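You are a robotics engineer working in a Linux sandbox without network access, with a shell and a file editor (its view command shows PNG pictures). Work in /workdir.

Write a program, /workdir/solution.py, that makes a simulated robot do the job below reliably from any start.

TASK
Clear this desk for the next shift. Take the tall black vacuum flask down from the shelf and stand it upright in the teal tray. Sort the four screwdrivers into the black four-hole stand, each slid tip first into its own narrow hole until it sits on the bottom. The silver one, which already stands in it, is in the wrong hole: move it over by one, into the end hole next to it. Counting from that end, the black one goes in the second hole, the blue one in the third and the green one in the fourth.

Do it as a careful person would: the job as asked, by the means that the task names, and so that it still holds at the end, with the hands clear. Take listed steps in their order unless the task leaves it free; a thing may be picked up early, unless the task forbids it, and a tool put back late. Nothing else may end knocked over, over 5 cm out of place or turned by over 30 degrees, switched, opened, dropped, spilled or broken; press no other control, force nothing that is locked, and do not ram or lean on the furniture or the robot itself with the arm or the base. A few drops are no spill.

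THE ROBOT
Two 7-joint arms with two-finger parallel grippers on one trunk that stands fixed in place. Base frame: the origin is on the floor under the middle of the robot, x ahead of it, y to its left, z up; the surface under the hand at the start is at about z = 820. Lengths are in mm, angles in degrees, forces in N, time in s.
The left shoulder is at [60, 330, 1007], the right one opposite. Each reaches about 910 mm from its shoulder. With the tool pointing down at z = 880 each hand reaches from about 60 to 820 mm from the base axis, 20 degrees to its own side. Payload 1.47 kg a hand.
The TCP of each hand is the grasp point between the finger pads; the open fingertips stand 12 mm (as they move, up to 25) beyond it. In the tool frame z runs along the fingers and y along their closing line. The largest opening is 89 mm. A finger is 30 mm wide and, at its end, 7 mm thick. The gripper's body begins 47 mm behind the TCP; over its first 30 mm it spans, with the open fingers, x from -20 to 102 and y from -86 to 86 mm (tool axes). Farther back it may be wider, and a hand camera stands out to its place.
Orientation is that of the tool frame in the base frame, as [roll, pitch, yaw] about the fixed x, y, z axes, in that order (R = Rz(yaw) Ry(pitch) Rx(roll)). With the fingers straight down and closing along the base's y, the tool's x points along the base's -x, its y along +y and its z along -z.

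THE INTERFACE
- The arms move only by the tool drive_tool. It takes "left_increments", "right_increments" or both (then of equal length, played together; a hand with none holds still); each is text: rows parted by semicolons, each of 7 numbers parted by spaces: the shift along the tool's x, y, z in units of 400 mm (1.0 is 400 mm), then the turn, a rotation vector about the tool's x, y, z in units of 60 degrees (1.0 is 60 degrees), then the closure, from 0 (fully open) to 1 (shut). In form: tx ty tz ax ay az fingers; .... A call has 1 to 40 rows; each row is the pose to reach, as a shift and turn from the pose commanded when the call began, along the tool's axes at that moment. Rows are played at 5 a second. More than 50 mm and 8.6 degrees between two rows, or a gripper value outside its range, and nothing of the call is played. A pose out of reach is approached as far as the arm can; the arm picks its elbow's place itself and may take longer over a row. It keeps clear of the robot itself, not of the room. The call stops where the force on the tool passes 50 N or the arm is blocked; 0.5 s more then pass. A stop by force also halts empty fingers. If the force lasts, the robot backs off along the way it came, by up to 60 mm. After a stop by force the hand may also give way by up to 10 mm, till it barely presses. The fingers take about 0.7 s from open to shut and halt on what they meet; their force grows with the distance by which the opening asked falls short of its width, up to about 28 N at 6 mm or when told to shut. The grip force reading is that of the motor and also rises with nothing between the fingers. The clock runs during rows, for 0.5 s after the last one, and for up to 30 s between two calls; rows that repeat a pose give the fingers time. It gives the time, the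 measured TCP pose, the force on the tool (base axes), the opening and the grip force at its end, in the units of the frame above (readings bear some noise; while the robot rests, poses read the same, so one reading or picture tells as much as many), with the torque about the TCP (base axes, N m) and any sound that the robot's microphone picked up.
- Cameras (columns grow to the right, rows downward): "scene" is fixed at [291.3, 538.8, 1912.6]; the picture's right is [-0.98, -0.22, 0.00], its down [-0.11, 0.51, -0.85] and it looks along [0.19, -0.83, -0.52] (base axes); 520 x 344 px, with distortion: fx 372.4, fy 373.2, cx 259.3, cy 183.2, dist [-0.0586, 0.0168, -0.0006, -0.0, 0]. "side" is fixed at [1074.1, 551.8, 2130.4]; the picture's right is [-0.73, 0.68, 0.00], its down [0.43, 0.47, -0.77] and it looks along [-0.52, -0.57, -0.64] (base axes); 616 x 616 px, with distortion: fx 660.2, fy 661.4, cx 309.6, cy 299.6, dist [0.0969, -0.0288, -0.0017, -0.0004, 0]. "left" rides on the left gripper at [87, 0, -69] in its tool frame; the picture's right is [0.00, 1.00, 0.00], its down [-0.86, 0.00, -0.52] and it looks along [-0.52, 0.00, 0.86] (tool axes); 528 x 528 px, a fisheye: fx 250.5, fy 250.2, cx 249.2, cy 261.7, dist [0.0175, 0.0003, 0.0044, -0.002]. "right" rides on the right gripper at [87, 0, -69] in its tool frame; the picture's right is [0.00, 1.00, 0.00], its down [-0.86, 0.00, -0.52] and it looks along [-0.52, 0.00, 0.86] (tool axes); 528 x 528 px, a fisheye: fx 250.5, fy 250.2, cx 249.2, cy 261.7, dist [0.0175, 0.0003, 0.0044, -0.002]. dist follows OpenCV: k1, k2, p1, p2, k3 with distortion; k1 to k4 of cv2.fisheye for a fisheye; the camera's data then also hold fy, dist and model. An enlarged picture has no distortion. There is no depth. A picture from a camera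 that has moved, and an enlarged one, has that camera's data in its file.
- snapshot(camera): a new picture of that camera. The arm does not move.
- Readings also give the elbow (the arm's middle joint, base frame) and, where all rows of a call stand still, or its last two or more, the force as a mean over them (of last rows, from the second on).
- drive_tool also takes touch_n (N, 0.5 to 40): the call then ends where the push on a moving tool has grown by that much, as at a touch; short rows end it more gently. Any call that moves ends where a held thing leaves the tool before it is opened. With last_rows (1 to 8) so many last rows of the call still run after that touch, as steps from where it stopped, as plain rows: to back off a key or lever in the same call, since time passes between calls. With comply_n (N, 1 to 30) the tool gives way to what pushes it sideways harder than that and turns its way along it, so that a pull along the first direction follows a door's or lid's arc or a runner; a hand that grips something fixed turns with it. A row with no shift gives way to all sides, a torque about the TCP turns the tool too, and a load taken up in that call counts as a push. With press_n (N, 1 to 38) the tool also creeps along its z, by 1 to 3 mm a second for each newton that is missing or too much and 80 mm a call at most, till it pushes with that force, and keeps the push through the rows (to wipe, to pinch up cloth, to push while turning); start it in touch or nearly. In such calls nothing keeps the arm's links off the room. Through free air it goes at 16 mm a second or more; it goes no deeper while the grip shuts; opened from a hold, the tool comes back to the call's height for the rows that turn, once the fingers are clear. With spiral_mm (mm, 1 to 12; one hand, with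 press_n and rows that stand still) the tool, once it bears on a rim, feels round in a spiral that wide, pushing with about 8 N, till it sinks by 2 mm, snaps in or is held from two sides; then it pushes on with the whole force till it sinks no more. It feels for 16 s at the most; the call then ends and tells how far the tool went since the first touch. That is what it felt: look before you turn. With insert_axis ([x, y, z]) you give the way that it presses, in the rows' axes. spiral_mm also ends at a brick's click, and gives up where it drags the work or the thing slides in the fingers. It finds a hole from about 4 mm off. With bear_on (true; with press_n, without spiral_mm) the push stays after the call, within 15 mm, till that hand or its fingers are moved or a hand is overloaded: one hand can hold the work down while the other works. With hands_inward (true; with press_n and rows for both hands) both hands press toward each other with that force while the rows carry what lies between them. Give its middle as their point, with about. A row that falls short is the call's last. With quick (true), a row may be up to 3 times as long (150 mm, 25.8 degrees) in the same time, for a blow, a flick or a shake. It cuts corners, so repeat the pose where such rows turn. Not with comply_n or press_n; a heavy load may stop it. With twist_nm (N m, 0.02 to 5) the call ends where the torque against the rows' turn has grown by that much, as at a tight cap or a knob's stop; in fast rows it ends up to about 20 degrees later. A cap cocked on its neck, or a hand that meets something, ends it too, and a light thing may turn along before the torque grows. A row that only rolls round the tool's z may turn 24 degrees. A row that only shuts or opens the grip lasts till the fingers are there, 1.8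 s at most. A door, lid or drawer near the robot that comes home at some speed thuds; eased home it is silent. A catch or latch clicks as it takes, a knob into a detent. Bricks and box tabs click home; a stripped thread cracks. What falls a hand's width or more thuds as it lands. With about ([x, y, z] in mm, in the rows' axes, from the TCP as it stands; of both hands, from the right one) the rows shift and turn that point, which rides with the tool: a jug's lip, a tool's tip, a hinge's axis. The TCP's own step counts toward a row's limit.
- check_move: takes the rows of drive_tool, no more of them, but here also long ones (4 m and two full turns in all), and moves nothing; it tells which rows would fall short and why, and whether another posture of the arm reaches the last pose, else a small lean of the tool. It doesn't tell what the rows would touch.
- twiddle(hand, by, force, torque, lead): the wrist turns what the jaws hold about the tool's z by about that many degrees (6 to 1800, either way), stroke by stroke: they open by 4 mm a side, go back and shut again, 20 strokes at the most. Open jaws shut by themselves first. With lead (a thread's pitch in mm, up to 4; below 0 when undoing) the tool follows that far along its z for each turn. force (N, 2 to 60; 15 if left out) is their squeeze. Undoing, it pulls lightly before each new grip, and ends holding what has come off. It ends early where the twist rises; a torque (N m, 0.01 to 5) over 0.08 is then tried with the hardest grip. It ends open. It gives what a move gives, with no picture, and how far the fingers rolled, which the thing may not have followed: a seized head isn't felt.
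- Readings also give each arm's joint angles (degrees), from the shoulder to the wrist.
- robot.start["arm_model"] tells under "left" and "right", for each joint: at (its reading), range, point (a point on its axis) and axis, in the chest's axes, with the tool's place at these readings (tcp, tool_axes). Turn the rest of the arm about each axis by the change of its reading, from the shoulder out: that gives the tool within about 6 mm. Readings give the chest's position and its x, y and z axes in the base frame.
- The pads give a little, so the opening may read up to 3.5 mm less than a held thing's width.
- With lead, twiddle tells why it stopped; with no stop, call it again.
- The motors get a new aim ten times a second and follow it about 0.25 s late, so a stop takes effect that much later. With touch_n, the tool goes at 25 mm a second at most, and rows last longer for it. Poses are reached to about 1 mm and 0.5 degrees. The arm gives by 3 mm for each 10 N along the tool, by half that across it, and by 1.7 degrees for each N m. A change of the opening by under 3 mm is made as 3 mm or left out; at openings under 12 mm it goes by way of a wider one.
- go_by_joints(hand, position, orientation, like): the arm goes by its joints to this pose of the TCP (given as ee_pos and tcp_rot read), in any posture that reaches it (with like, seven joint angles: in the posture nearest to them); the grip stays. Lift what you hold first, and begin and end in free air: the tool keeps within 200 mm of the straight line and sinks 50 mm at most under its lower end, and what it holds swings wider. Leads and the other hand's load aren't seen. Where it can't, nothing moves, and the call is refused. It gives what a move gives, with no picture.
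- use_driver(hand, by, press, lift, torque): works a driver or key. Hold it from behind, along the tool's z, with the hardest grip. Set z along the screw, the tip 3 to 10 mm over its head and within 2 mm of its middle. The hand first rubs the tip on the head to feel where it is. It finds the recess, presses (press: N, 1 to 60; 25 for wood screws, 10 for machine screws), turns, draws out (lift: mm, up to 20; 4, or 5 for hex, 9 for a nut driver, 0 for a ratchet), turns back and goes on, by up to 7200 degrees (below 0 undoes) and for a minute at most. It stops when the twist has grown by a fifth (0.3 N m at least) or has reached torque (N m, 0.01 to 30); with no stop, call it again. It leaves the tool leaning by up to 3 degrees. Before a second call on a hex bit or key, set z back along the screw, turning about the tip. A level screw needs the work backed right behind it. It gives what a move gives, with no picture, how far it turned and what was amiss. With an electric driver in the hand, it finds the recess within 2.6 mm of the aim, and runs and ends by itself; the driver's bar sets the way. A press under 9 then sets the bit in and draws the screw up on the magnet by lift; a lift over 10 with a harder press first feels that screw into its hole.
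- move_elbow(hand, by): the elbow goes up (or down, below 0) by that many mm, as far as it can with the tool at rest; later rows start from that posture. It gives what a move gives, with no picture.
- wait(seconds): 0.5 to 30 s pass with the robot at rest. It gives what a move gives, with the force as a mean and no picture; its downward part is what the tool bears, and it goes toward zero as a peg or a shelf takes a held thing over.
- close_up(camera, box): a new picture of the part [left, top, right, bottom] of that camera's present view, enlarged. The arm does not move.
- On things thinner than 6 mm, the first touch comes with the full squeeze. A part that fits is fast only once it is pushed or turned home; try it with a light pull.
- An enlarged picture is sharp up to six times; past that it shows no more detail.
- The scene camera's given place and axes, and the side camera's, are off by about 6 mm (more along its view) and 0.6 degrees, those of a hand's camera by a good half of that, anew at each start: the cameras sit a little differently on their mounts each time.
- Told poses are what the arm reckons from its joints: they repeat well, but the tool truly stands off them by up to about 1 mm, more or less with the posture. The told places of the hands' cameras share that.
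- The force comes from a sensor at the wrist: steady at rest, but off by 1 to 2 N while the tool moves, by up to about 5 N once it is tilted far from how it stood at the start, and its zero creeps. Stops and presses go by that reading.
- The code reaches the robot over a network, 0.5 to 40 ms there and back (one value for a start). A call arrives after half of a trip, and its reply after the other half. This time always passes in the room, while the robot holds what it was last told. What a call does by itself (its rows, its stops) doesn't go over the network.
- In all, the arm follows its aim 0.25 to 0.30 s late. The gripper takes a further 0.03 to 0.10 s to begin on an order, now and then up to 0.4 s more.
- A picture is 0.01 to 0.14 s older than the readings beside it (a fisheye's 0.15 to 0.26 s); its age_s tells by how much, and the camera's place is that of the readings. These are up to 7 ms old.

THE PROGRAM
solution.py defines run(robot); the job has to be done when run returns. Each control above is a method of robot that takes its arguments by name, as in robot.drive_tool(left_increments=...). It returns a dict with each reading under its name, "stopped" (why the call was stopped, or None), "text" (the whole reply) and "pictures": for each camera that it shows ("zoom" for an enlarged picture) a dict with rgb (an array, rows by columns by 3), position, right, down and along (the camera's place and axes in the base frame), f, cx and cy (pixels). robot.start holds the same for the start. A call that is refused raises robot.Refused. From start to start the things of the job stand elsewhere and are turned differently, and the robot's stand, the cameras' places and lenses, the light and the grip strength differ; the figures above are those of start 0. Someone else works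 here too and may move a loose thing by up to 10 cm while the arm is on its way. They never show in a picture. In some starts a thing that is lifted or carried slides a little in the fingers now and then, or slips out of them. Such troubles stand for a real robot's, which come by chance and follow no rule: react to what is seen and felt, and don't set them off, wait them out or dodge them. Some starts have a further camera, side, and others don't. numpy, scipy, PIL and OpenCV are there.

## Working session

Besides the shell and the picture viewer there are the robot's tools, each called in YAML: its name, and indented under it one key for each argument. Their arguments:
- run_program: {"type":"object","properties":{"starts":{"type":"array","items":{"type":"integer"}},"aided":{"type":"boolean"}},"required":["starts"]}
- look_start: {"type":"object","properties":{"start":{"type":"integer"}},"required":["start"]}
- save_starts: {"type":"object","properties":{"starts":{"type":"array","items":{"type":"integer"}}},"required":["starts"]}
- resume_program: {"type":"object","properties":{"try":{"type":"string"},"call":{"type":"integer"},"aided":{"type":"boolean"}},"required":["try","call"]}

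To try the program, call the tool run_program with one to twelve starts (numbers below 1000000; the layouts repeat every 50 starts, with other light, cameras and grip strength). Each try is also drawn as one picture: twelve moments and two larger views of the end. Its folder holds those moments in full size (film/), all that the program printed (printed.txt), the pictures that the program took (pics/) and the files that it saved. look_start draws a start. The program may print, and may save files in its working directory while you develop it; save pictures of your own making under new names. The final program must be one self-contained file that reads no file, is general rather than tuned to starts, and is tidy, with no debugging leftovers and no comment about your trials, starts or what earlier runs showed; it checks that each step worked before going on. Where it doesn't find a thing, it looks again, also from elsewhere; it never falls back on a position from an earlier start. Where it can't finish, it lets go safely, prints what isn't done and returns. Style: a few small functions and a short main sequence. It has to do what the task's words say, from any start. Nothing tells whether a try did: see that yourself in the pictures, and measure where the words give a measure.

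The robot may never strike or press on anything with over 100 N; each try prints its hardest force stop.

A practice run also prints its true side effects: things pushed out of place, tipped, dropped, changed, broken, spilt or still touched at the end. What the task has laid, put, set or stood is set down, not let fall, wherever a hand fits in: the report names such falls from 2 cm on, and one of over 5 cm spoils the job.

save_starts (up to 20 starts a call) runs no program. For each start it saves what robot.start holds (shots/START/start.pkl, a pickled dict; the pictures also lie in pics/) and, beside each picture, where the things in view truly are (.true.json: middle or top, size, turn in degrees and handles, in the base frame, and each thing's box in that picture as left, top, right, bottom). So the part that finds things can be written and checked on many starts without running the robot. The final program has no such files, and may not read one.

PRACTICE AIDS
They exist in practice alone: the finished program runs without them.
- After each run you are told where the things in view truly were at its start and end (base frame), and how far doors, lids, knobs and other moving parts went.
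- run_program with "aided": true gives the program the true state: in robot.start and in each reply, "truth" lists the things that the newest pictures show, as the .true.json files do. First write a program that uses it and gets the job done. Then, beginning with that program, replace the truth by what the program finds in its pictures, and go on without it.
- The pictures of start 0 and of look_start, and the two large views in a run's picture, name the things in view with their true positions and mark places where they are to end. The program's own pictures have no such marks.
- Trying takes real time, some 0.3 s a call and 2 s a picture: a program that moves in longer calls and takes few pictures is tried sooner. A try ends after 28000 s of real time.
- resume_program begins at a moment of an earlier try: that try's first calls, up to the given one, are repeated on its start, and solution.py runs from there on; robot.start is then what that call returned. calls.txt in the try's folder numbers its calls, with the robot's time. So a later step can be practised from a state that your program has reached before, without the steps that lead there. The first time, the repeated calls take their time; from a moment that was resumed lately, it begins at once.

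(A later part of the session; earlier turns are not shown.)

View /workdir/v/m.png

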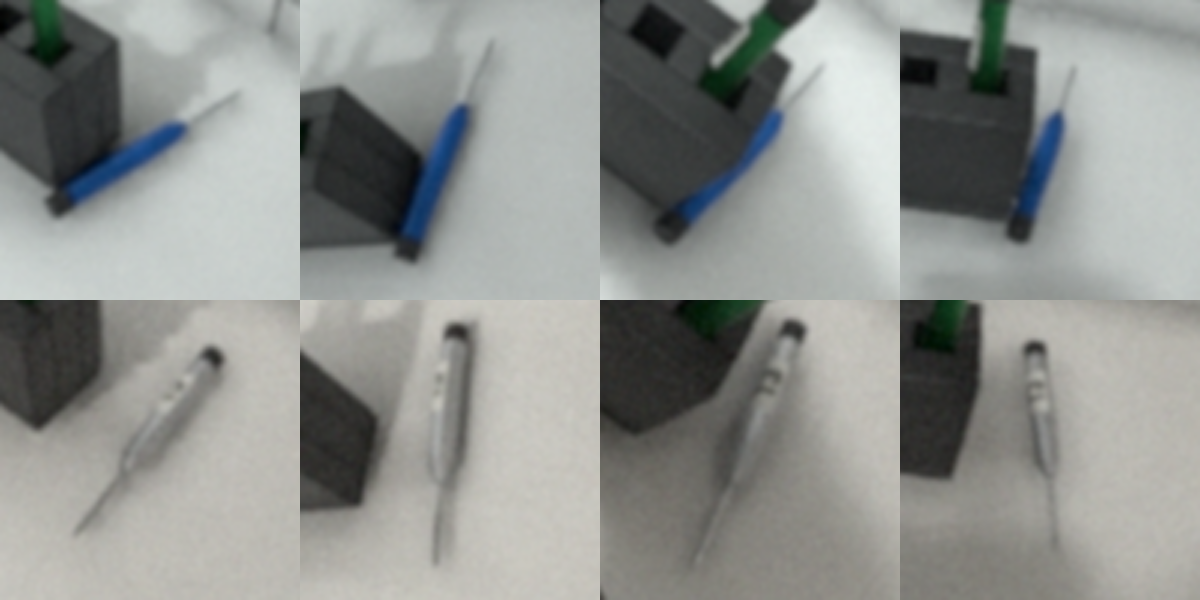

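```bash
cd /workdir && cat mk.sh && ./mk.sh && wc -l solution.py src/*.py && cat src/a_head.py src/c_eye.py
```

```text
#!/bin/bash
cd /workdir/src; cat a_head.py c_eye.py d_find.py b_arm.py e_steps.py $1 > ../solution.py; cd ..; python -c "import solution"; wc -l solution.py
1122 solution.py
  1122 solution.py
   280 src/a_head.py
   239 src/b_arm.py
   156 src/c_eye.py
   116 src/d_find.py
   331 src/e_steps.py
   129 src/x_aided.py
    50 src/x_dist.py
    30 src/x_probe.py
   107 src/x_spy.py
    77 src/x_var.py
  2637 total
"""Clears the desk: the flask goes from the shelf into the tray, the screwdrivers into their stand.

All work is done in the desk frame (mm, degrees): the origin is on the floor under the desk's front
edge, level with the right end of the blue mat; x points to the wall, y to the left, z up.
"""
import contextlib
import copy
import itertools
import warnings
from collections import namedtuple

import cv2
import numpy as np
from scipy.spatial.transform import Rotation

warnings.filterwarnings("ignore", "Gimbal lock")
RNG = np.random.default_rng(0)
UP = np.array([0.0, 0.0, 1.0])

# The workplace. Furniture and equipment to keep clear of are boxes (low corner, high corner).
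DESK_Z, MAT_Z, SHELF_Z, WALL_X = 820.0, 824.0, 1310.0, 260.0
MAT_MIDDLE, MAT_SIZE = np.array([169.0, 258.0, MAT_Z]), (300.0, 520.0)
STATION_MIDDLE, STATION_SIZE = np.array([163.0, 174.0, 1375.0]), (100.0, 225.0)
FURNITURE = [
    ((0, -650, 700), (500, 2000, DESK_Z)),          # desk
    ((-450, -2500, 0), (500, -640, DESK_Z)),        # side desk
    ((-250, -2500, DESK_Z), (500, -670, 1000)),     # things on the side desk
    ((150, -650, 1278), (500, 2000, SHELF_Z)),      # shelf
    ((170, -2500, 1290), (500, -720, 1420)),        # side shelf
    ((WALL_X, -605, 0), (500, -105, 2500)),         # pillar
    ((238, -605, DESK_Z), (500, -105, 850)),        # skirting
    ((240, -190, DESK_Z), (500, -105, 1280)),       # post
    ((165, -200, 1130), (500, -150, 1280)),         # shelf bracket
    ((238, -600, 1010), (500, -490, 1125)),         # wall switch
    ((246, -180, 1365), (500, -150, 2500)),         # cable duct
    ((400, -2500, 0), (500, 2000, 2500)),           # wall
    ((80, -122, 1305), (500, 5, 1640)),             # power supply and the bags on it
    ((110, 5, 1190), (500, 2000, 1480)),            # rework station and its short cord
    ((122, 25, 1050), (145, 105, 1310)),            # its long cord
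    ((-10, 290, DESK_Z), (500, 2000, 1290)),        # microscope
    ((-410, 200, 0), (-190, 800, 1080)),            # chair back
    ((-430, 260, 1080), (-190, 800, 1420)),         # headrest
    ((-410, 190, 0), (0, 800, 760)),                # seat
]

# The things of the job.
FLASK_R, FLASK_H, BAR_AT, BAR_R, BAR_GRIP = 50.0, 212.0, 85.3, 7.4, 128.0
TRAY_SIZE, TRAY_FLOOR, TRAY_RIM = (200.0, 130.0), 828.0, 849.0
STAND_SIZE, STAND_TOP, HOLE_FLOOR, HOLE_PITCH = (50.0, 130.0), 895.0, 828.0, 30.0
DRIVER_LEN, DRIVER_R, DRIVER_GRIP, LIFT = 124.0, 6.1, 103.0, 92.0
DRIVER_ORDER = ("silver", "black", "blue", "green")
BOUNDS = {"flask": ((-50, -50, 0), (93, 50, FLASK_H)), "tray": ((-100, -65, 0), (100, 65, 25)),
          "stand": ((-25, -65, 0), (25, 65, 75)), **{name: ((-6, -6, 0), (6, 6, DRIVER_LEN)) for name in DRIVER_ORDER}}

# The robot.
FULL_OPENING, WIDE_OPENING, NARROW_OPENING = 88.8, 38.0, 29.0
CAMERA = np.array([87.0, 0.0, -69.0])
STILL = np.tile(np.eye(4), (4, 1, 1))
AMPLE, SCANT = 40.0, 8.0        # slack that is enough, and the least that will do

# Choices, the preferred first. A view is (point, bearing, slope, distance, the fingers' dip).
STAND_VIEW = (8, 47, 330, 44)
LOOKOUTS = [((110, -200, 860), 40, 55, 340, 35), ((110, -400, 830), 0, 65, 320, 45), ((130, 30, 860), 40, 50, 340, 35)]
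RELAYS = [(100, -450, -15), (70, -430, -20), (130, -420, -15), (70, -500, -25)]
SWINGS = (85, 75, 65, 50, 100, 0, 20, -20, -85)


class Trouble(Exception):
    """A step did not work out."""


# ---------------------------------------------------------------- geometry

def turn(axis, degrees):
    return Rotation.from_euler(axis, degrees, degrees=True).as_matrix()


def pose(rotation, position):
    frame = np.eye(4)
    frame[:3, :3], frame[:3, 3] = rotation, position
    return frame


def flat(x, y, yaw, z=0.0):
    """The frame of something that stands level at (x, y, z), turned by yaw."""
    return pose(turn("z", yaw), (x, y, z))


def shifted(frame, offset):
    return pose(frame[:3, :3], frame[:3, 3] + offset)


def backed(frame, distance):
    """The tool pose drawn back along its own fingers."""
    return shifted(frame, -distance * frame[:3, 2])


def apply(frame, points):
    return np.asarray(points, float) @ frame[:3, :3].T + frame[:3, 3]


def mismatch(first, second, points):
    """How far apart two frames put these points, at the most."""
    return np.linalg.norm(apply(first, points) - apply(second, points), axis=1).max()


def heading(yaw, dip=0.0):
    """Tool axes with the fingers pointing along yaw and dipping by dip, the camera on top."""
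    return turn("z", yaw) @ turn("y", dip) @ np.array([[0, 0, 1], [0, -1, 0], [1, 0, 0]], float)


def viewpoint(point, bearing, slope, distance, dip):
    """The tool pose in which the hand's camera looks at the point along that bearing, down that slope."""
    axes = heading(bearing, dip)
    return pose(axes, point - distance * heading(bearing, slope)[:, 2] - axes @ CAMERA)


def yaw_of(frame):
    return np.degrees(np.arctan2(frame[1, 0], frame[0, 0]))


def unit(vectors):
    return vectors / np.linalg.norm(vectors, axis=-1, keepdims=True)


def grid(*axes):
    return np.array(list(itertools.product(*axes)), float)


def in_rows(poses, step=40.0, swing=7.0):
    """Straight lines through the poses, cut into rows of at most step mm and swing degrees."""
    rows = [poses[0]]
    for a, b in zip(poses, poses[1:]):
        twist = Rotation.from_matrix(a[:3, :3].T @ b[:3, :3]).as_rotvec()
        shift = b[:3, 3] - a[:3, 3]
        count = int(max(np.linalg.norm(shift) / step, np.degrees(np.linalg.norm(twist)) / swing)) + 1
        for part in np.arange(1, count + 1) / count:
            rotation = a[:3, :3] @ Rotation.from_rotvec(twist * part).as_matrix()
            rows.append(pose(rotation, a[:3, 3] + shift * part))
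    return np.array(rows)


def climb(score, guesses, spread, rounds=10, count=120):
    """The parameters that score best: from the best guess on, by ever finer random tries."""
    guesses = np.atleast_2d(np.asarray(guesses, float))
    scores = score(guesses)
    best, top = guesses[scores.argmax()], scores.max()
    for level in range(rounds):
        tries = best + RNG.normal(size=(count, len(best))) * np.multiply(spread, 0.7 ** level)
        scores = score(tries)
        if scores.max() > top:
            best, top = tries[scores.argmax()], scores.max()
    return best


# ---------------------------------------------------------------- keeping clear

def block(frame, low, high):
    """An obstacle: the box between two corners, given in that frame."""
    low, high = np.array(low, float), np.array(high, float)
    return frame @ pose(np.eye(3), (low + high) / 2), (high - low) / 2


def gaps(centres, radii, blocks):
    """The least distance between each set of balls (..., ball, 3) and the obstacles."""
    least = np.full(centres.shape[:-2], np.inf)
    for frame, half in blocks:
        beyond = np.abs((centres - frame[:3, 3]) @ frame[:3, :3]) - half
        outside = np.maximum(beyond, 0)
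        distance = np.sqrt(np.einsum("...i,...i", outside, outside)) + np.minimum(beyond.max(-1), 0)
        least = np.minimum(least, (distance - radii).min(-1))
    return least


def hand_balls(opening):
    """Balls (x, y, z, radius) in the tool frame that cover the gripper at this opening."""
    half, tip = opening / 2, fingertip(opening)
    balls = [(95, 0, -78, 24), (58, 0, -108, 14), (-32, 0, -88, 26), (-32, 0, -110, 26), (0, 0, -150, 46)]
    for side in (-1, 1):
        balls += [(x, side * (half + 3.5), tip - 4, 4) for x in (-11, 11)]
        balls += [(0, side * (half + 6), tip - 32, 16), (0, side * (42 + 0.4 * opening), -46 - 0.2 * opening, 12),
                  (0, side * 30, -60, 25), (0, side * 20, -105, 34)]
    return np.array(balls, float)


def fingertip(opening):
    """How far beyond the TCP the fingertips stand."""
    return np.sqrt(55.0 ** 2 - (opening / 2 - 8.9) ** 2) - 30.0


def placed(frames, balls):
    """The centres of balls that ride with each of the frames."""
    return np.einsum("...ij,bj->...bi", frames[..., :3, :3], balls[:, :3]) + frames[..., None, :3, 3]


class Chain:
    """One arm's kinematics in the desk frame, for many postures at a time."""

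    def __init__(self, start, hand, to_desk):
        model = start["arm_model"][hand]
        chest = to_desk @ pose(np.array(start["chest axes"]).T, start["chest position"])
        self.zero, (self.low, self.high) = np.array(model["at"]), np.array(model["range"]).T
        self.points = apply(chest, model["point"])
        self.axes = unit(np.array(model["axis"]) @ chest[:3, :3].T)
        self.tool = chest @ pose(np.array(model["tool_axes"]).T, model["tcp"])
        self.trunk = [block(chest, (-110, -440, -400), (170, 440, -260)),      # plate
                      block(chest, (-110, -55, -400), (20, 55, 800)),          # mast
                      block(chest, (-150, -90, 480), (110, 90, 800))]          # head

    def forward(self, postures):
        """The tool's frames, a point on each joint's axis, and those axes."""
        link = np.broadcast_to(np.eye(4), (len(postures), 4, 4))
        points, axes = [], []
        for point, axis, angle in zip(self.points, self.axes, np.radians(postures - self.zero).T):
            points.append(link[:, :3, :3] @ point + link[:, :3, 3])
            axes.append(link[:, :3, :3] @ axis)
            cross, joint = np.cross(np.eye(3), axis), np.tile(np.eye(4), (len(postures), 1, 1))
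            joint[:, :3, :3] += np.sin(angle)[:, None, None] * cross + (1 - np.cos(angle))[:, None, None] * (cross @ cross)
            joint[:, :3, 3] = point - joint[:, :3, :3] @ point
            link = link @ joint
        return link @ self.tool, np.stack(points, 1), np.stack(axes, 1)

    def solve(self, target, postures, steps):
        """Moves the postures to the pose by the least joint motion, as the robot does; gives the miss too."""
        for _ in range(steps):
            tools, points, axes = self.forward(postures)
            twist = Rotation.from_matrix(target[:3, :3] @ tools[:, :3, :3].transpose(0, 2, 1)).as_rotvec()
            error = np.hstack([target[:3, 3] - tools[:, :3, 3], 200 * twist])
            jacobian = np.concatenate([np.cross(axes, tools[:, None, :3, 3] - points), 200 * axes], 2)
            weights = np.linalg.solve(jacobian.transpose(0, 2, 1) @ jacobian + 50 * np.eye(6), error[..., None])
            change = np.degrees(jacobian @ weights)[..., 0]
            change /= np.maximum(1, np.abs(change).max(1, keepdims=True) / 25)
            postures = np.clip(postures + change, self.low, self.high)
        return postures, np.linalg.norm(error, axis=1)

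    def link_balls(self, postures):
        """The tool's frames, and the centres and radii of balls that cover the links, shoulder first."""
        tools, points, axes = self.forward(postures)
        shoulder, elbow, wrist = points[:, 1], points[:, 3], points[:, 4]
        bend = wrist + axes[:, 4] * np.sum((elbow - wrist) * axes[:, 4], 1, keepdims=True)
        balls = [(shoulder - 180 * UP, 65), (shoulder - 90 * UP, 65), (shoulder, 85),
                 ((shoulder + points[:, 2]) / 2, 70), (elbow, 95), (bend, 62),
                 ((2 * bend + wrist) / 3, 60), ((bend + 2 * wrist) / 3, 60),
                 (wrist + 35 * axes[:, 5], 50), (wrist - 35 * axes[:, 5], 50),
                 (tools[:, :3, 3] - 243 * tools[:, :3, 2], 48), (tools[:, :3, 3] - 195 * tools[:, :3, 2], 43)]
        return tools, np.stack([c for c, _ in balls], 1), np.array([r for _, r in balls], float)

    def slack(self, postures, blocks, hand, with_hand=False):
        """How much room (in mm or the like) each posture leaves to the obstacles, itself and its limits."""
        tools, centres, radii = self.link_balls(postures)
        centres, radii = np.concatenate([centres, placed(tools, hand)], 1), np.concatenate([radii, hand[:, 3]])
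        moving = slice(3, None if with_hand else 12)
        room = gaps(centres[:, moving], radii[moving], blocks)
        trunk = gaps(centres[:, 3:], radii[3:], self.trunk) - 15
        apart = np.linalg.norm(centres[:, :4, None] - centres[:, None, 8:], axis=-1) - radii[:4, None] - radii[8:]
        limits = np.minimum(postures - self.low, self.high - postures).min(1)
        stretch = postures[:, 3] - 25
        return np.min([room, trunk, apart.min((1, 2)), 2 * limits - 4, 2 * stretch], 0)

    def follow(self, postures, rows):
        """What becomes of the postures at each of the rows, and the slack left by the pace of the joints."""
        way, ease = [], np.full(len(postures), np.inf)
        for row in rows:
            reached, miss = self.solve(row, postures, 4)
            ease = np.minimum(ease, np.where(miss < 2, 100 - 3 * np.abs(reached - postures).max(1), -100))
            postures = reached
            way.append(reached)
        return np.concatenate(way), ease

    def trace(self, postures, rows, blocks, hand):
        """The least slack on the way when the rows are driven from each of the postures."""
        way, ease = self.follow(postures, rows)
        return np.minimum(ease, self.slack(way, blocks, hand).reshape(len(rows), -1).min(0))

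    def postures_at(self, target, near):
        """Many postures that put the tool at the pose."""
        seeds = np.vstack([near + RNG.normal(size=(30, 7)) * np.linspace(0, 50, 30)[:, None],
                           RNG.uniform(self.low, self.high, (330, 7))])
        postures, miss = self.solve(target, np.clip(seeds, self.low, self.high), 30)
        return postures[miss < 1]


# ---------------------------------------------------------------- seeing

Found = namedtuple("Found", "frame score")


class View:
    """A picture with its camera's place, and how strongly each of its pixels shows each tone."""

    def __init__(self, picture, to_desk):
        self.picture = picture
        axes = np.array([picture["right"], picture["down"], picture["along"]]).T
        self.frame = to_desk @ pose(axes, picture["position"])
        rgb = cv2.GaussianBlur(picture["rgb"].astype(np.float32), (0, 0), 0.6)
        red, green, blue = np.log(rgb + 20).transpose(2, 0, 1)
        cool, bluish = np.clip((green - red - 0.15) / 0.35, 0, 1), blue - green
        dark = -np.log(rgb.mean(2) + 20) / 1.5
        self.tones = {
            "dark": dark,
            "black": dark - np.clip((np.ptp([red, green, blue], axis=0) - 0.25) / 0.3, 0, 1),
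            "blue": cool * np.clip((bluish - 0.15) / 0.2, 0, 1),
            "teal": cool * np.clip((0.3 - np.abs(bluish)) / 0.15, 0, 1),
            "green": cool * np.clip((-bluish - 0.15) / 0.15, 0, 1),
            "yellow": np.clip((np.minimum(red, green) - blue - 0.4) / 0.4, 0, 1)}
        self.shown = np.ones(rgb.shape[:2], np.float32)
        if picture["model"] == "fisheye":
            rows, columns = np.indices(self.shown.shape)
            self.shown[np.hypot(columns - picture["cx"], rows - picture["cy"]) > 1.05 * picture["f"]] = 0

    def project(self, points):
        """The pixels (column, row) of points."""
        local = ((points - self.frame[:3, 3]) @ self.frame[:3, :3]).astype(np.float32)
        k, off_axis = self.picture["dist"], np.hypot(local[..., 0], local[..., 1]) + 1e-6
        angle = np.arctan2(off_axis, local[..., 2])
        if self.picture["model"] == "fisheye":
            radius = angle * np.polyval([k[3], k[2], k[1], k[0], 1], np.minimum(angle, 1.3) ** 2)
        else:
            slope = np.tan(np.minimum(angle, 1.4))
            radius = slope * np.polyval([k[4], k[1], k[0], 1], np.minimum(slope, 1) ** 2)
        scale = np.array([self.picture["f"], self.picture["fy"]])
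        return local[..., :2] * (radius / off_axis)[..., None] * scale + (self.picture["cx"], self.picture["cy"])

    def sample(self, tone, points):
        """The tone at the points (rows, points, 3), and whether the picture shows them."""
        pixels = self.project(points).astype(np.float32)
        return [cv2.remap(image, pixels, None, cv2.INTER_LINEAR) for image in (self.tones[tone], self.shown)]

    def ignoring(self, boxes):
        """The same view, less what lies behind the boxes (frame, low corner, high corner)."""
        view = copy.copy(self)
        view.shown = self.shown.copy()
        for frame, low, high in boxes:
            pixels = self.project(apply(frame, grid(*np.linspace(low, high, 5).T)))
            cv2.fillConvexPoly(view.shown, cv2.convexHull(pixels.round().astype(np.int32)), 0)
        return view

    def contrast(self, tone, outline, frames, reach, core=0.0):
        """For each frame of a thing, how much more of the tone there is just inside its outline than outside.

        A thin rod has to stand out on both sides. A part next to a core, a cylinder about the z axis, may have
        one side in shadow, and counts as undecided where it lies before or behind that core.
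        """
        point, first, second, radius = outline[:, :3], outline[:, 3:6], outline[:, 6:9], outline[:, 9:]
        eye = np.einsum("nji,nj->ni", frames[:, :3, :3], self.frame[:3, 3] - frames[:, :3, 3])
        distance = np.linalg.norm(point - eye[:, None], axis=2, keepdims=True)
        ray = (point - eye[:, None]) / distance
        on_first, on_second = (ray * first).sum(2, keepdims=True), (ray * second).sum(2, keepdims=True)
        out = unit(np.where(radius > 0, np.cross(first, ray), first * (abs(on_second) + 1e-6) + second * abs(on_first)))
        reach = np.maximum(reach, distance / self.picture["f"])
        inside = point + out * np.where(radius > 0, np.maximum(radius - reach, 0), -reach)
        (inner, inner_shown), (outer, outer_shown) = (
            self.sample(tone, points @ frames[:, :3, :3].transpose(0, 2, 1) + frames[:, None, :3, 3])
            for points in (inside, point + out * (radius + reach)))
        beside_core = np.abs(np.cross(ray, inside)[..., 2]) >= core * np.hypot(ray[..., 0], ray[..., 1])
        gain = np.where(beside_core, np.tanh(4 * (inner - outer)) * (inner_shown * outer_shown > 0.99), 0.27)
        other_side = gain[:, np.arange(len(outline)) ^ 1]
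        if core:
            gain = (gain + np.maximum(gain, other_side)) / 2
        else:
            gain = np.where((0 < radius[:, 0]) & (radius[:, 0] <= DRIVER_R), np.minimum(gain, other_side), gain)
        facing = (on_first * on_second <= 0)[..., 0]
        return (gain * facing).sum(1) / (facing.sum(1) + 1e-6)


# An outline is made of pairs of rows (point, first, second, radius). They stand for the two sides of a rod (its
# direction and radius), for an edge (the normals of its faces) or for a flat mark's border (its outward direction).

def rod(start, end, radii, count):
    points, radii = np.linspace(start, end, count), np.linspace(*np.broadcast_to(radii, 2), count)
    direction = unit(points[-1] - points[0])
    return np.array([[*p, *side * direction, 0, 0, 0, r] for p, r in zip(points, radii) for side in (-1, 1)])


def edge(start, end, first, second=(0, 0, 0), count=8):
    return np.array([[*point, *first, *second, 0] for point in np.linspace(start, end, count)])


def rim(height, radius, face, count=24):
    """The edge of a disc on the z axis that faces up (1) or down (-1)."""
    spokes = [turn("z", angle)[:, 0] for angle in np.arange(count) * 360 / count]
    return np.array([[*radius * spoke + height * UP, *spoke, *face * UP, 0] for spoke in spokes])


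def border(middle, size, face=0, count=8):
    """The level rectangle around a flat mark (face 0), a box's top (1) or its bottom (-1)."""
    sides, half = [], np.array([*size, 0]) / 2
    for out in ((1, 0, 0), (0, 1, 0), (-1, 0, 0), (0, -1, 0)):
        along = 0.8 * half * np.cross(UP, out)
        sides.append(edge(middle + half * out - along, middle + half * out + along, out, face * UP, count))
    return np.vstack(sides)


def box(size, height):
    uprights = [edge((x * size[0] / 2, y * size[1] / 2, 5), (x * size[0] / 2, y * size[1] / 2, height - 5),
                     (x, 0, 0), (0, y, 0), int(height // 15)) for x, y in grid((-1, 1), (-1, 1))]
    return np.vstack([border(0 * UP, size, -1), border(height * UP, size, 1), *uprights])


def nudges(changes, pivot=(0, 0, 0)):
    """The frames that shift by (x, y, z) and turn about the pivot by a rotation vector, given as rows of six."""
    frames = np.tile(np.eye(4), (len(changes), 1, 1))
    frames[:, :3, :3] = Rotation.from_rotvec(changes[:, 3:], degrees=True).as_matrix()
    frames[:, :3, 3] = changes[:, :3] + pivot - frames[:, :3, :3] @ pivot
    return frames


def places(xs, ys, z, yaws):
    """The frames of something that stands level at height z, at all of these places."""
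    return nudges(grid(xs, ys, [z], [0], [0], yaws))


def match(views, looks, frames, reach):
    """How well a thing's looks (weight, tone, outline[, core]) fit the views in each of the frames, up to 1."""
    return np.concatenate([sum(weight * view.contrast(tone, outline, frames[first:first + 500], reach, *core)
                               for view in views for weight, tone, outline, *core in looks)
                           for first in range(0, len(frames), 500)]) / len(views)


def fit(views, looks, guesses, spread, reaches, pivot=(0, 0, 0), rivals=1):
    """The frame in which the looks fit best: the best few guesses, refined at ever shorter reaches."""
    guesses, fits = np.reshape(guesses, (-1, 4, 4)), []
    guesses = guesses[np.argsort(-match(views, looks, guesses, reaches[0]))]
    while len(guesses) and len(fits) < rivals:
        frame = guesses[0]
        guesses = guesses[np.linalg.norm((guesses - frame)[:, :3] @ [*pivot, 1], axis=1) > 20]
        for reach in reaches:
            change = climb(lambda tries: match(views, looks, frame @ nudges(tries, pivot), reach),
                           np.zeros(6), np.multiply(spread, reach / reaches[0]), 7, 80)
            frame = frame @ nudges(change[None], pivot)[0]
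        fits.append(Found(frame, match(views, looks, frame[None], 2.5 * reaches[-1])[0]))
    return best_of(fits)


def best_of(fits):
    return max(fits, key=lambda found: found.score)
```

```bash
cd /workdir && cat src/d_find.py
```

```text
# ---------------------------------------------------------------- finding things
# The flask's frame is at its foot with x towards the handle; a screwdriver's is at its tip with z towards
# the cap; the stand's has y towards its first hole.

FINGERTIPS = np.vstack([part for side in (-1, 1) for part in (
    edge((14.5, 48 * side, 10.3), (14.5, 52 * side, 10.3), (1, 0, 0), UP, 4),
    edge((11, 45.6 * side, 11), (-11, 45.6 * side, 11), (0, -side, 0), UP),
    edge((-16, 45.6 * side, 8), (-16, 45.6 * side, -10), (0, -side, 0), (-1, 0, 0)),
    edge((14.5, 52.6 * side, 9), (14.5, 52.6 * side, 0), (0, side, 0), (1, 0, 0), 6))])
MAT = border(MAT_MIDDLE, MAT_SIZE, count=20)
STATION = np.vstack([edge(STATION_MIDDLE + out - 0.8 * along, STATION_MIDDLE + out + 0.8 * along, unit(out), count=4)
                     for half in [np.diag([0, STATION_SIZE[1], STATION_SIZE[0]])[1:] / 2]
                     for out, along in (*itertools.permutations(half), *itertools.permutations(-half))])
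TRAY = box(TRAY_SIZE, TRAY_RIM - MAT_Z)
FLASK_BODY = np.vstack([rod((0, 0, 25), (0, 0, 165), (48.5, 49.5), 10), rod((0, 0, 178), (0, 0, 194), FLASK_R, 3),
                        rim(FLASK_H, 40, 1), rim(2, 46, -1)])
FLASK_HANDLE = np.vstack([rod((BAR_AT, 0, 80), (BAR_AT, 0, 150), BAR_R, 8), rod((56, 0, 170), (70, 0, 168), BAR_R, 3),
                          rod((58, 0, 50), (72, 0, 56), BAR_R, 3)])
FLASK_LOOKS = [(0.5, "dark", FLASK_BODY), (0.5, "dark", FLASK_HANDLE, FLASK_R + 3)]
FLASK_BALLS = grid([0], [0], [FLASK_R + 10, FLASK_H / 2], [FLASK_R])
HOLES = np.array([(0, (1.5 - hole) * HOLE_PITCH, HOLE_FLOOR - DESK_Z) for hole in range(4)])
STAND = box(STAND_SIZE, STAND_TOP - DESK_Z)
MOUTHS = np.vstack([border(hole + (STAND_TOP - HOLE_FLOOR) * UP, (17, 17), count=3) for hole in HOLES])
HANDLE = rod((0, 0, 52), (0, 0, 109), DRIVER_R, 6)
CAP = np.vstack([rod((0, 0, 114), (0, 0, 121), DRIVER_R, 2), rim(DRIVER_LEN, 6, 1, 8)])
POINT = np.vstack([rod((0, 0, 41), (0, 0, 45), (3, 5), 2), rod((0, 0, 10), (0, 0, 34), 1.3, 3), rim(40, 2, -1, 4)])
MIDDLE = 82 * UP
LYING = backed(pose(turn("y", 90), DRIVER_R * UP), MIDDLE[2])
SHELF_PLACES = places(range(140, 225, 4), range(-620, -130, 4), SHELF_Z, [0])
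DESK_PLACES = places(range(6, 240, 8), range(-560, 0, 8), DESK_Z, range(0, 180, 12))


def upright(stand, hole, swing=0):
    """The frame of a screwdriver that stands in that hole of the stand."""
    return stand @ pose(turn("z", swing), HOLES[hole])


def gripper_boxes(tool, opening):
    """Boxes around what the hand's camera sees of its own gripper."""
    half, tip = opening / 2, fingertip(opening)
    boxes = [(tool, (-20, -90, -66), (40, 90, -47))]
    for side in (-1, 1):
        boxes += [(tool, (-17, side * (half - 0.5), -30), (17, side * (half + 13), tip + 1)),
                  (tool, (-19, side * (half + 1), -60), (19, side * (half + 30), tip - 36)),
                  (tool, (-19, side * (half + 1), -70), (19, side * (half + 56), tip - 62))]
    return boxes


def find_fingertips(view, tool):
    """The tool's frame, as its own camera sees it with the fingers wide open."""
    guesses = tool @ nudges(grid(*[np.arange(-10, 11, 2)] * 3, [0], [0], [0]))
    return fit([view], [(1, "dark", FINGERTIPS)], guesses, (1.5, 1.5, 1.5, 0, 0, 0), (1.5, 0.7, 0.3))


def find_desk(views):
    """The desk's frame, anywhere before the robot: by the blue mat, the tray on it and the yellow station above."""
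    tray = border(MAT_MIDDLE - (40, 150, 0), TRAY_SIZE)
    guesses = places(range(200, 1150, 50), range(-950, 1000, 50), 0, range(-100, 101, 10)) @ flat(-170, -120, 0)
    return fit(views, [(0.4, "blue", MAT[::2]), (0.35, "teal", tray), (0.25, "yellow", STATION)],
               guesses, (30, 30, 0, 0, 0, 6), (50, 20, 8), (170, 120, 0))


def find_mat(views):
    """The desk's frame more exactly, from the mat's borders."""
    return fit(views, [(1, "blue", MAT)], np.eye(4), (20, 20, 0, 0, 0, 3), (25, 10, 4, 1.5), (170, 120, 0))


def find_tray(view):
    guesses = places(range(40, 300, 20), range(-100, 300, 20), MAT_Z, range(-90, 90, 15))
    return fit([view], [(1, "teal", TRAY)], guesses, (10, 10, 0, 0, 0, 6), (12, 5, 1.5))


def find_stand(view, last):
    """The stand, the same way round as when it was last seen."""
    yaw = 0 if last is None else yaw_of(last)
    anywhere = places(range(20, 240, 10), range(-330, 120, 10), DESK_Z, yaw + np.arange(-84, 90, 12))
    return best_of(fit([view], [(0.5, "dark", STAND), (0.5, "dark", MOUTHS)], guesses, (5, 5, 0, 0, 0, 4), (6, 3, 0.8), rivals=3)
                   for guesses in (anywhere, last) if guesses is not None)


def find_flask(views, guesses, sizes=3):
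    """The flask standing upright at one of the guessed places; its handle may point anywhere."""
    likely = guesses[np.argsort(-match(views, FLASK_LOOKS[:1], guesses, sizes))[:25]]
    frame = fit(views, FLASK_LOOKS, likely[:, None] @ places([0], [0], 0, range(0, 360, 3)),
                (2, 2, 0, 0, 0, 3), (3, 1.5, 0.8)).frame
    return Found(frame, match(views, [(1, "dark", FLASK_BODY)], frame[None], 3)[0])


def find_lying(view, name, things):
    """The screwdriver of that colour, lying on the desk somewhere off the stand and the other screwdrivers."""
    view = view.ignoring((things[other], *np.add(BOUNDS[other], [[-2], [2]]))
                         for other in ("stand", *DRIVER_ORDER) if other in things and other != name)
    looks = [(0.5, name.replace("silver", "black"), HANDLE), (0.5, "dark", np.vstack([HANDLE, CAP]))]
    rough = fit([view], looks, DESK_PLACES @ LYING, (0, 4, 5, 6, 0, 0), (5, 2), MIDDLE, rivals=8).frame
    ends = [fit([view], looks + [(0.2, "dark", POINT)], rough @ flip, (0, 1, 4, 2, 0, 0), (2, 0.7), MIDDLE)
            for flip in nudges(grid([0], [0], [0], [0, 180], [0], [0]), MIDDLE)]
    return best_of(Found(frame, score * (colour_of(view, frame) == name)) for frame, score in ends)


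def find_standing(view, stand, hole):
    """The screwdriver that sits on the bottom of that hole, where it has play to lean."""
    leans = nudges(grid([0], [0], [0], range(-10, 11, 2), range(-10, 11, 2), [0]), 50 * UP)
    return fit([view], [(1, "dark", CAP)], upright(stand, hole) @ leans, (0, 0, 0.5, 0.7, 0.7, 0), (3, 1), 50 * UP)


def colour_of(view, driver):
    """Which screwdriver that is. All have a grey cap; the black one's handle is darker than that, the silver one's lighter."""
    axis = apply(driver, grid([0], [0], np.arange(80, 122, 2)))[None]
    blue, green, dark = (view.sample(tone, axis)[0][0] for tone in ("blue", "green", "dark"))
    if (blue + green)[-3:].min() > 0.5:
        return None
    if max(blue.mean(), green.mean()) > 0.2:
        return "blue" if blue.mean() > green.mean() else "green"
    return "black" if np.quantile(dark[:-5], 0.75) > dark[-3:].mean() else "silver"
```

```bash
cd /workdir && cat src/b_arm.py
```

```text
# ---------------------------------------------------------------- the robot

class Cell:
    """The robot at the desk, with what it has seen there."""

    def __init__(self, robot):
        self.robot, self.reply = robot, robot.start
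        self.to_desk = np.eye(4)
        self.arms = self.right, self.left = Arm(self, "right"), Arm(self, "left")
        self.things, self.holes, self.view = {}, [None] * 4, None
        self.undone = ["flask", *DRIVER_ORDER]

    def place_desk(self, desk):
        """From now on everything is reckoned in that frame."""
        self.to_desk = np.linalg.inv(desk) @ self.to_desk
        for arm in self.arms:
            arm.chain = Chain(self.robot.start, arm.hand, self.to_desk)

    def obstacles(self, without=()):
        """The furniture, and the things where they were last seen."""
        return ([block(np.eye(4), *corners) for corners in FURNITURE]
                + [block(frame, *BOUNDS[name]) for name, frame in self.things.items() if name not in without])

    def room(self, way, balls, without=()):
        """How near balls that ride along the way come to any obstacle."""
        return gaps(placed(in_rows(way), balls), balls[:, 3], self.obstacles(without)).min()


class Arm:
    """One arm with its gripper and camera. It works while the other one rests where it began."""

    def __init__(self, cell, hand):
        self.cell, self.hand, self.chain = cell, hand, None
        self.home, self.opening = self.joints(), FULL_OPENING
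        self.trail = []                                 # the way it has come with what it holds
        self.camera_error = Found(np.zeros(3), 0.5)
        self.view_of(cell.robot.start["pictures"][hand])

    def read(self, name):
        return np.array(self.cell.reply[f"{self.hand}_{name}"])

    def joints(self):
        return self.read("joint angles")

    def width(self):
        return float(self.read("grip_width"))

    def tool(self):
        rotation = Rotation.from_euler("xyz", self.read("tcp_rot"), degrees=True).as_matrix()
        return self.cell.to_desk @ pose(rotation, self.read("ee_pos"))

    def fellow(self):
        return self.cell.left if self is self.cell.right else self.cell.right

    def obstacles(self, without=()):
        tools, centres, radii = self.fellow().chain.link_balls(self.fellow().home[None])
        return [*self.cell.obstacles(without), block(tools[0], (-55, -86, -150), (120, 86, 25)),
                *(block(np.eye(4), centre - radius, centre + radius) for centre, radius in zip(centres[0], radii))]

    # Looking

    def view_of(self, picture):
        """The view from the hand's camera; wide open fingertips show how far it sits from its told place."""
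        view, tool = View(picture, self.cell.to_desk), self.tool()
        if self.width() > FULL_OPENING - 1:
            seen = find_fingertips(view, tool)
            if seen.score > self.camera_error.score:
                self.camera_error = Found((tool - seen.frame)[:3, 3] @ tool[:3, :3], seen.score)
        view.frame = shifted(view.frame, tool[:3, :3] @ self.camera_error.frame)
        return view.ignoring(gripper_boxes(tool, self.width()))

    def look(self):
        return self.view_of(self.cell.robot.snapshot(camera=self.hand)["pictures"][self.hand])

    def look_at(self, point, bearing, slope, distance, dip):
        """A view of the point from about that bearing, slope and distance."""
        changes = sorted(grid((0, 15, -15, 30, -30, 45), (0, 10, 20), (0, -50, 50)), key=lambda c: np.abs(c) @ (1, 2, 0.3))
        ways = ([viewpoint(point, bearing + swing, slope + steeper, distance + farther, dip + steeper)]
                for swing, steeper, farther in changes)
        way = self.choose((way for way in ways if self.cell.room(way, hand_balls(self.width())) > 30), lambda way: way)
        if way is None:
            raise Trouble(f"the {self.hand} hand has no place to look from")
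        self.travel(way)
        return self.look()

    # Moving in straight lines

    def play(self, steps, **options):
        """One call of rows, given as poses in the present tool frame; tells why it was stopped, if it was."""
        turns = Rotation.from_matrix(steps[:, :3, :3]).as_rotvec(degrees=True)
        rows = np.column_stack([steps[:, :3, 3] / 400, turns / 60, np.full(len(steps), 1 - self.opening / FULL_OPENING)])
        options[f"{self.hand}_increments"] = "; ".join(" ".join(f"{value:.5f}" for value in row) for row in rows)
        self.cell.reply = self.cell.robot.drive_tool(**options)
        if self.trail and self.width() < 5:
            self.trail = []
            raise Trouble(f"the {self.hand} hand lost what it held")
        return self.cell.reply["stopped"]

    def drive(self, *poses, step=35.0, **options):
        """Moves the tool through the poses; tells why it was stopped, if it was."""
        rows = in_rows([self.tool(), *poses, poses[-1]], step)[1:]
        for part in np.split(rows, range(40, len(rows), 40)):
            stopped = self.play(np.linalg.inv(self.tool()) @ part, **options)
            if self.trail:
                self.trail += list(part[:np.abs(part - self.tool()).sum((1, 2)).argmin() + 1])
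            if stopped:
                return stopped
        return None

    def move(self, *poses, step=35.0):
        """As drive, through what should be free air."""
        _, centres, radii = self.chain.link_balls(self.chain.follow(self.joints()[None], in_rows([self.tool(), *poses]))[0])
        if gaps(centres[:, 3:], radii[3:], self.obstacles(self.cell.things)).min() < -8:
            raise Trouble(f"the {self.hand} arm has no room for its next move")
        stopped = self.drive(*poses, step=step)
        if stopped or np.linalg.norm((self.tool() - poses[-1])[:3, 3]) > 8:
            raise Trouble(f"the {self.hand} arm fell short of its aim: {stopped or 'out of reach'}")

    def height_over(self, aim):
        return (self.tool() - aim)[2, 3]

    # Gripping

    def grip(self, opening):
        self.opening = opening
        self.play(STILL)

    def seize(self, thickness):
        """Shuts the fingers on something that thick."""
        self.grip(0)
        if abs(self.width() - thickness) > 4:
            raise Trouble(f"the {self.hand} hand shut to {self.width():.0f} mm, not to {thickness:.0f}")
        self.trail = [self.tool()]

    def release(self):
        """Opens and draws back; from a handle, a little lower and level, so as not to hook it."""
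        at_handle, self.trail = self.width() > BAR_R + DRIVER_R + 0.8, []
        self.grip(NARROW_OPENING)
        here, back = self.tool(), -self.tool()[:3, 2]
        if at_handle and abs(back[2]) < 0.35:
            here, back = shifted(here, -14 * UP), unit(back * (1, 1, 0))
        self.drive(here, shifted(here, 75 * back), step=12)

    def let_go(self):
        """Takes what the hand holds back the way it came, sets it down there and lets go."""
        if self.trail:
            way_back = [tool for tool in self.trail[::-1] if np.linalg.norm((tool - self.trail[0])[:3, 3]) > 20]
            way_down = [shifted(self.trail[0], height * UP) for height in (20, -10)]
            self.drive(*way_back, way_down[0])
            self.drive(way_down[1], step=4, touch_n=4)
        if self.opening == 0:
            self.release()

    # Planning

    def rate(self, way, blocks):
        """The postures from which the way can be driven, best first, and the slack that each leaves."""
        now = self.joints()
        postures = self.chain.postures_at(way[0], now)
        if not len(postures) or len(way) > 1 and not len(self.chain.postures_at(way[-2], now)):
            return postures[:0], np.zeros(0)
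        slack = self.chain.trace(postures, in_rows(way), blocks, hand_balls(self.width()))
        slack = np.where(np.abs(postures[:, None] - postures).max(2) < 10, slack, np.inf).min(1)
        order = np.argsort(0.04 * np.linalg.norm(postures - now, axis=1) - np.minimum(slack, AMPLE))
        return postures[order], slack[order]

    def choose(self, options, way_of, without=()):
        """The first option whose way leaves ample slack, else the best; None if none can be driven."""
        blocks, best, top = self.obstacles(without), None, SCANT
        for option in options:
            slack = self.rate(way_of(option), blocks)[1].max(initial=0)
            if slack > top:
                best, top = option, slack
            if top >= 2 * SCANT:
                break
        return best

    def route(self, goal):
        """Postures that lead clear of everything from the present one to the goal, or None."""
        now, blocks, balls = self.joints(), self.obstacles(), hand_balls(self.width())
        ends = self.chain.slack(np.array([now, goal]), blocks, balls, True)

        def shortfall(vias, count, margin):
            knots = np.concatenate([np.tile(now, (len(vias), 1)), vias, np.tile(goal, (len(vias), 1))], 1)
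            blend = np.maximum(1 - np.abs(np.linspace(0, 3, count)[:, None] - np.arange(4)), 0)
            way = blend @ knots.reshape(-1, 4, 7)
            slack = self.chain.slack(way.reshape(-1, 7), blocks, balls, True).reshape(len(vias), -1)
            from_ends = np.stack([np.abs(way - end).max(2) for end in (now, goal)], 2)
            return np.maximum(np.minimum(margin, (ends - 4 + from_ends).min(2)) - slack, 0), way

        def score(vias):
            lack, way = shortfall(vias, 28, AMPLE)
            return -(lack ** 2).mean(1) - 0.05 * np.linalg.norm(np.diff(way, axis=1), axis=2).sum(1)

        straight = np.concatenate([(2 * now + goal) / 3, (now + 2 * goal) / 3])
        if not shortfall(straight[None], 100, AMPLE - 10)[0].any():
            return [goal]
        for spread in (25, 50, 70):
            guesses = straight + np.tile(RNG.normal(size=(200, 7)), 2) * spread * RNG.uniform(size=(200, 1))
            vias = climb(score, guesses, spread * 0.6, rounds=9, count=60)
            if not shortfall(vias[None], 150, AMPLE - 20)[0].any():
                return [vias[:7], vias[7:], goal]
        return None

    def hop_to(self, goal):
        """Goes by the joints to the posture, in hops too short to stray from a clear route; False if there is none."""
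        knots = self.route(goal)
        for a, b in zip([self.joints()] + (knots or []), knots or []):
            for posture in np.linspace(a, b, int(np.abs(b - a).max() / 16) + 2)[1:]:
                tool = np.linalg.inv(self.cell.to_desk) @ self.chain.forward(posture[None])[0][0]
                angles = Rotation.from_matrix(tool[:3, :3]).as_euler("xyz", degrees=True)
                try:
                    self.cell.reply = self.cell.robot.go_by_joints(
                        hand=self.hand, position=tool[:3, 3].tolist(), orientation=angles.tolist(), like=posture.tolist())
                except self.cell.robot.Refused:
                    return False
                if self.cell.reply["stopped"]:
                    raise Trouble(f"the {self.hand} arm was stopped on its way: {self.cell.reply['stopped']}")
                if np.abs(self.joints() - posture).max() > 25:
                    return False
        return bool(knots)

    def rest(self):
        if np.abs(self.joints() - self.home).max() > 15 and not any(self.hop_to(self.home) for _ in range(3)):
            raise Trouble(f"the {self.hand} arm found no route out of the way")

    def travel(self, way, without=()):
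        """Goes to the way's first pose, in a posture from which the rest of it can be driven."""
        self.fellow().rest()
        blocks, balls = self.obstacles(without), hand_balls(self.width())
        postures, slack = self.rate(way, blocks)
        postures = postures[slack > 0]
        for _ in range(6):
            if len(postures) and self.hop_to(postures[0]) and self.chain.trace(self.joints()[None], in_rows(way), blocks, balls) > 0:
                return self.move(way[0])
            postures = postures[np.abs(postures - postures[:1]).max(1) > 25]
        raise Trouble(f"the {self.hand} arm found no clear route")
```

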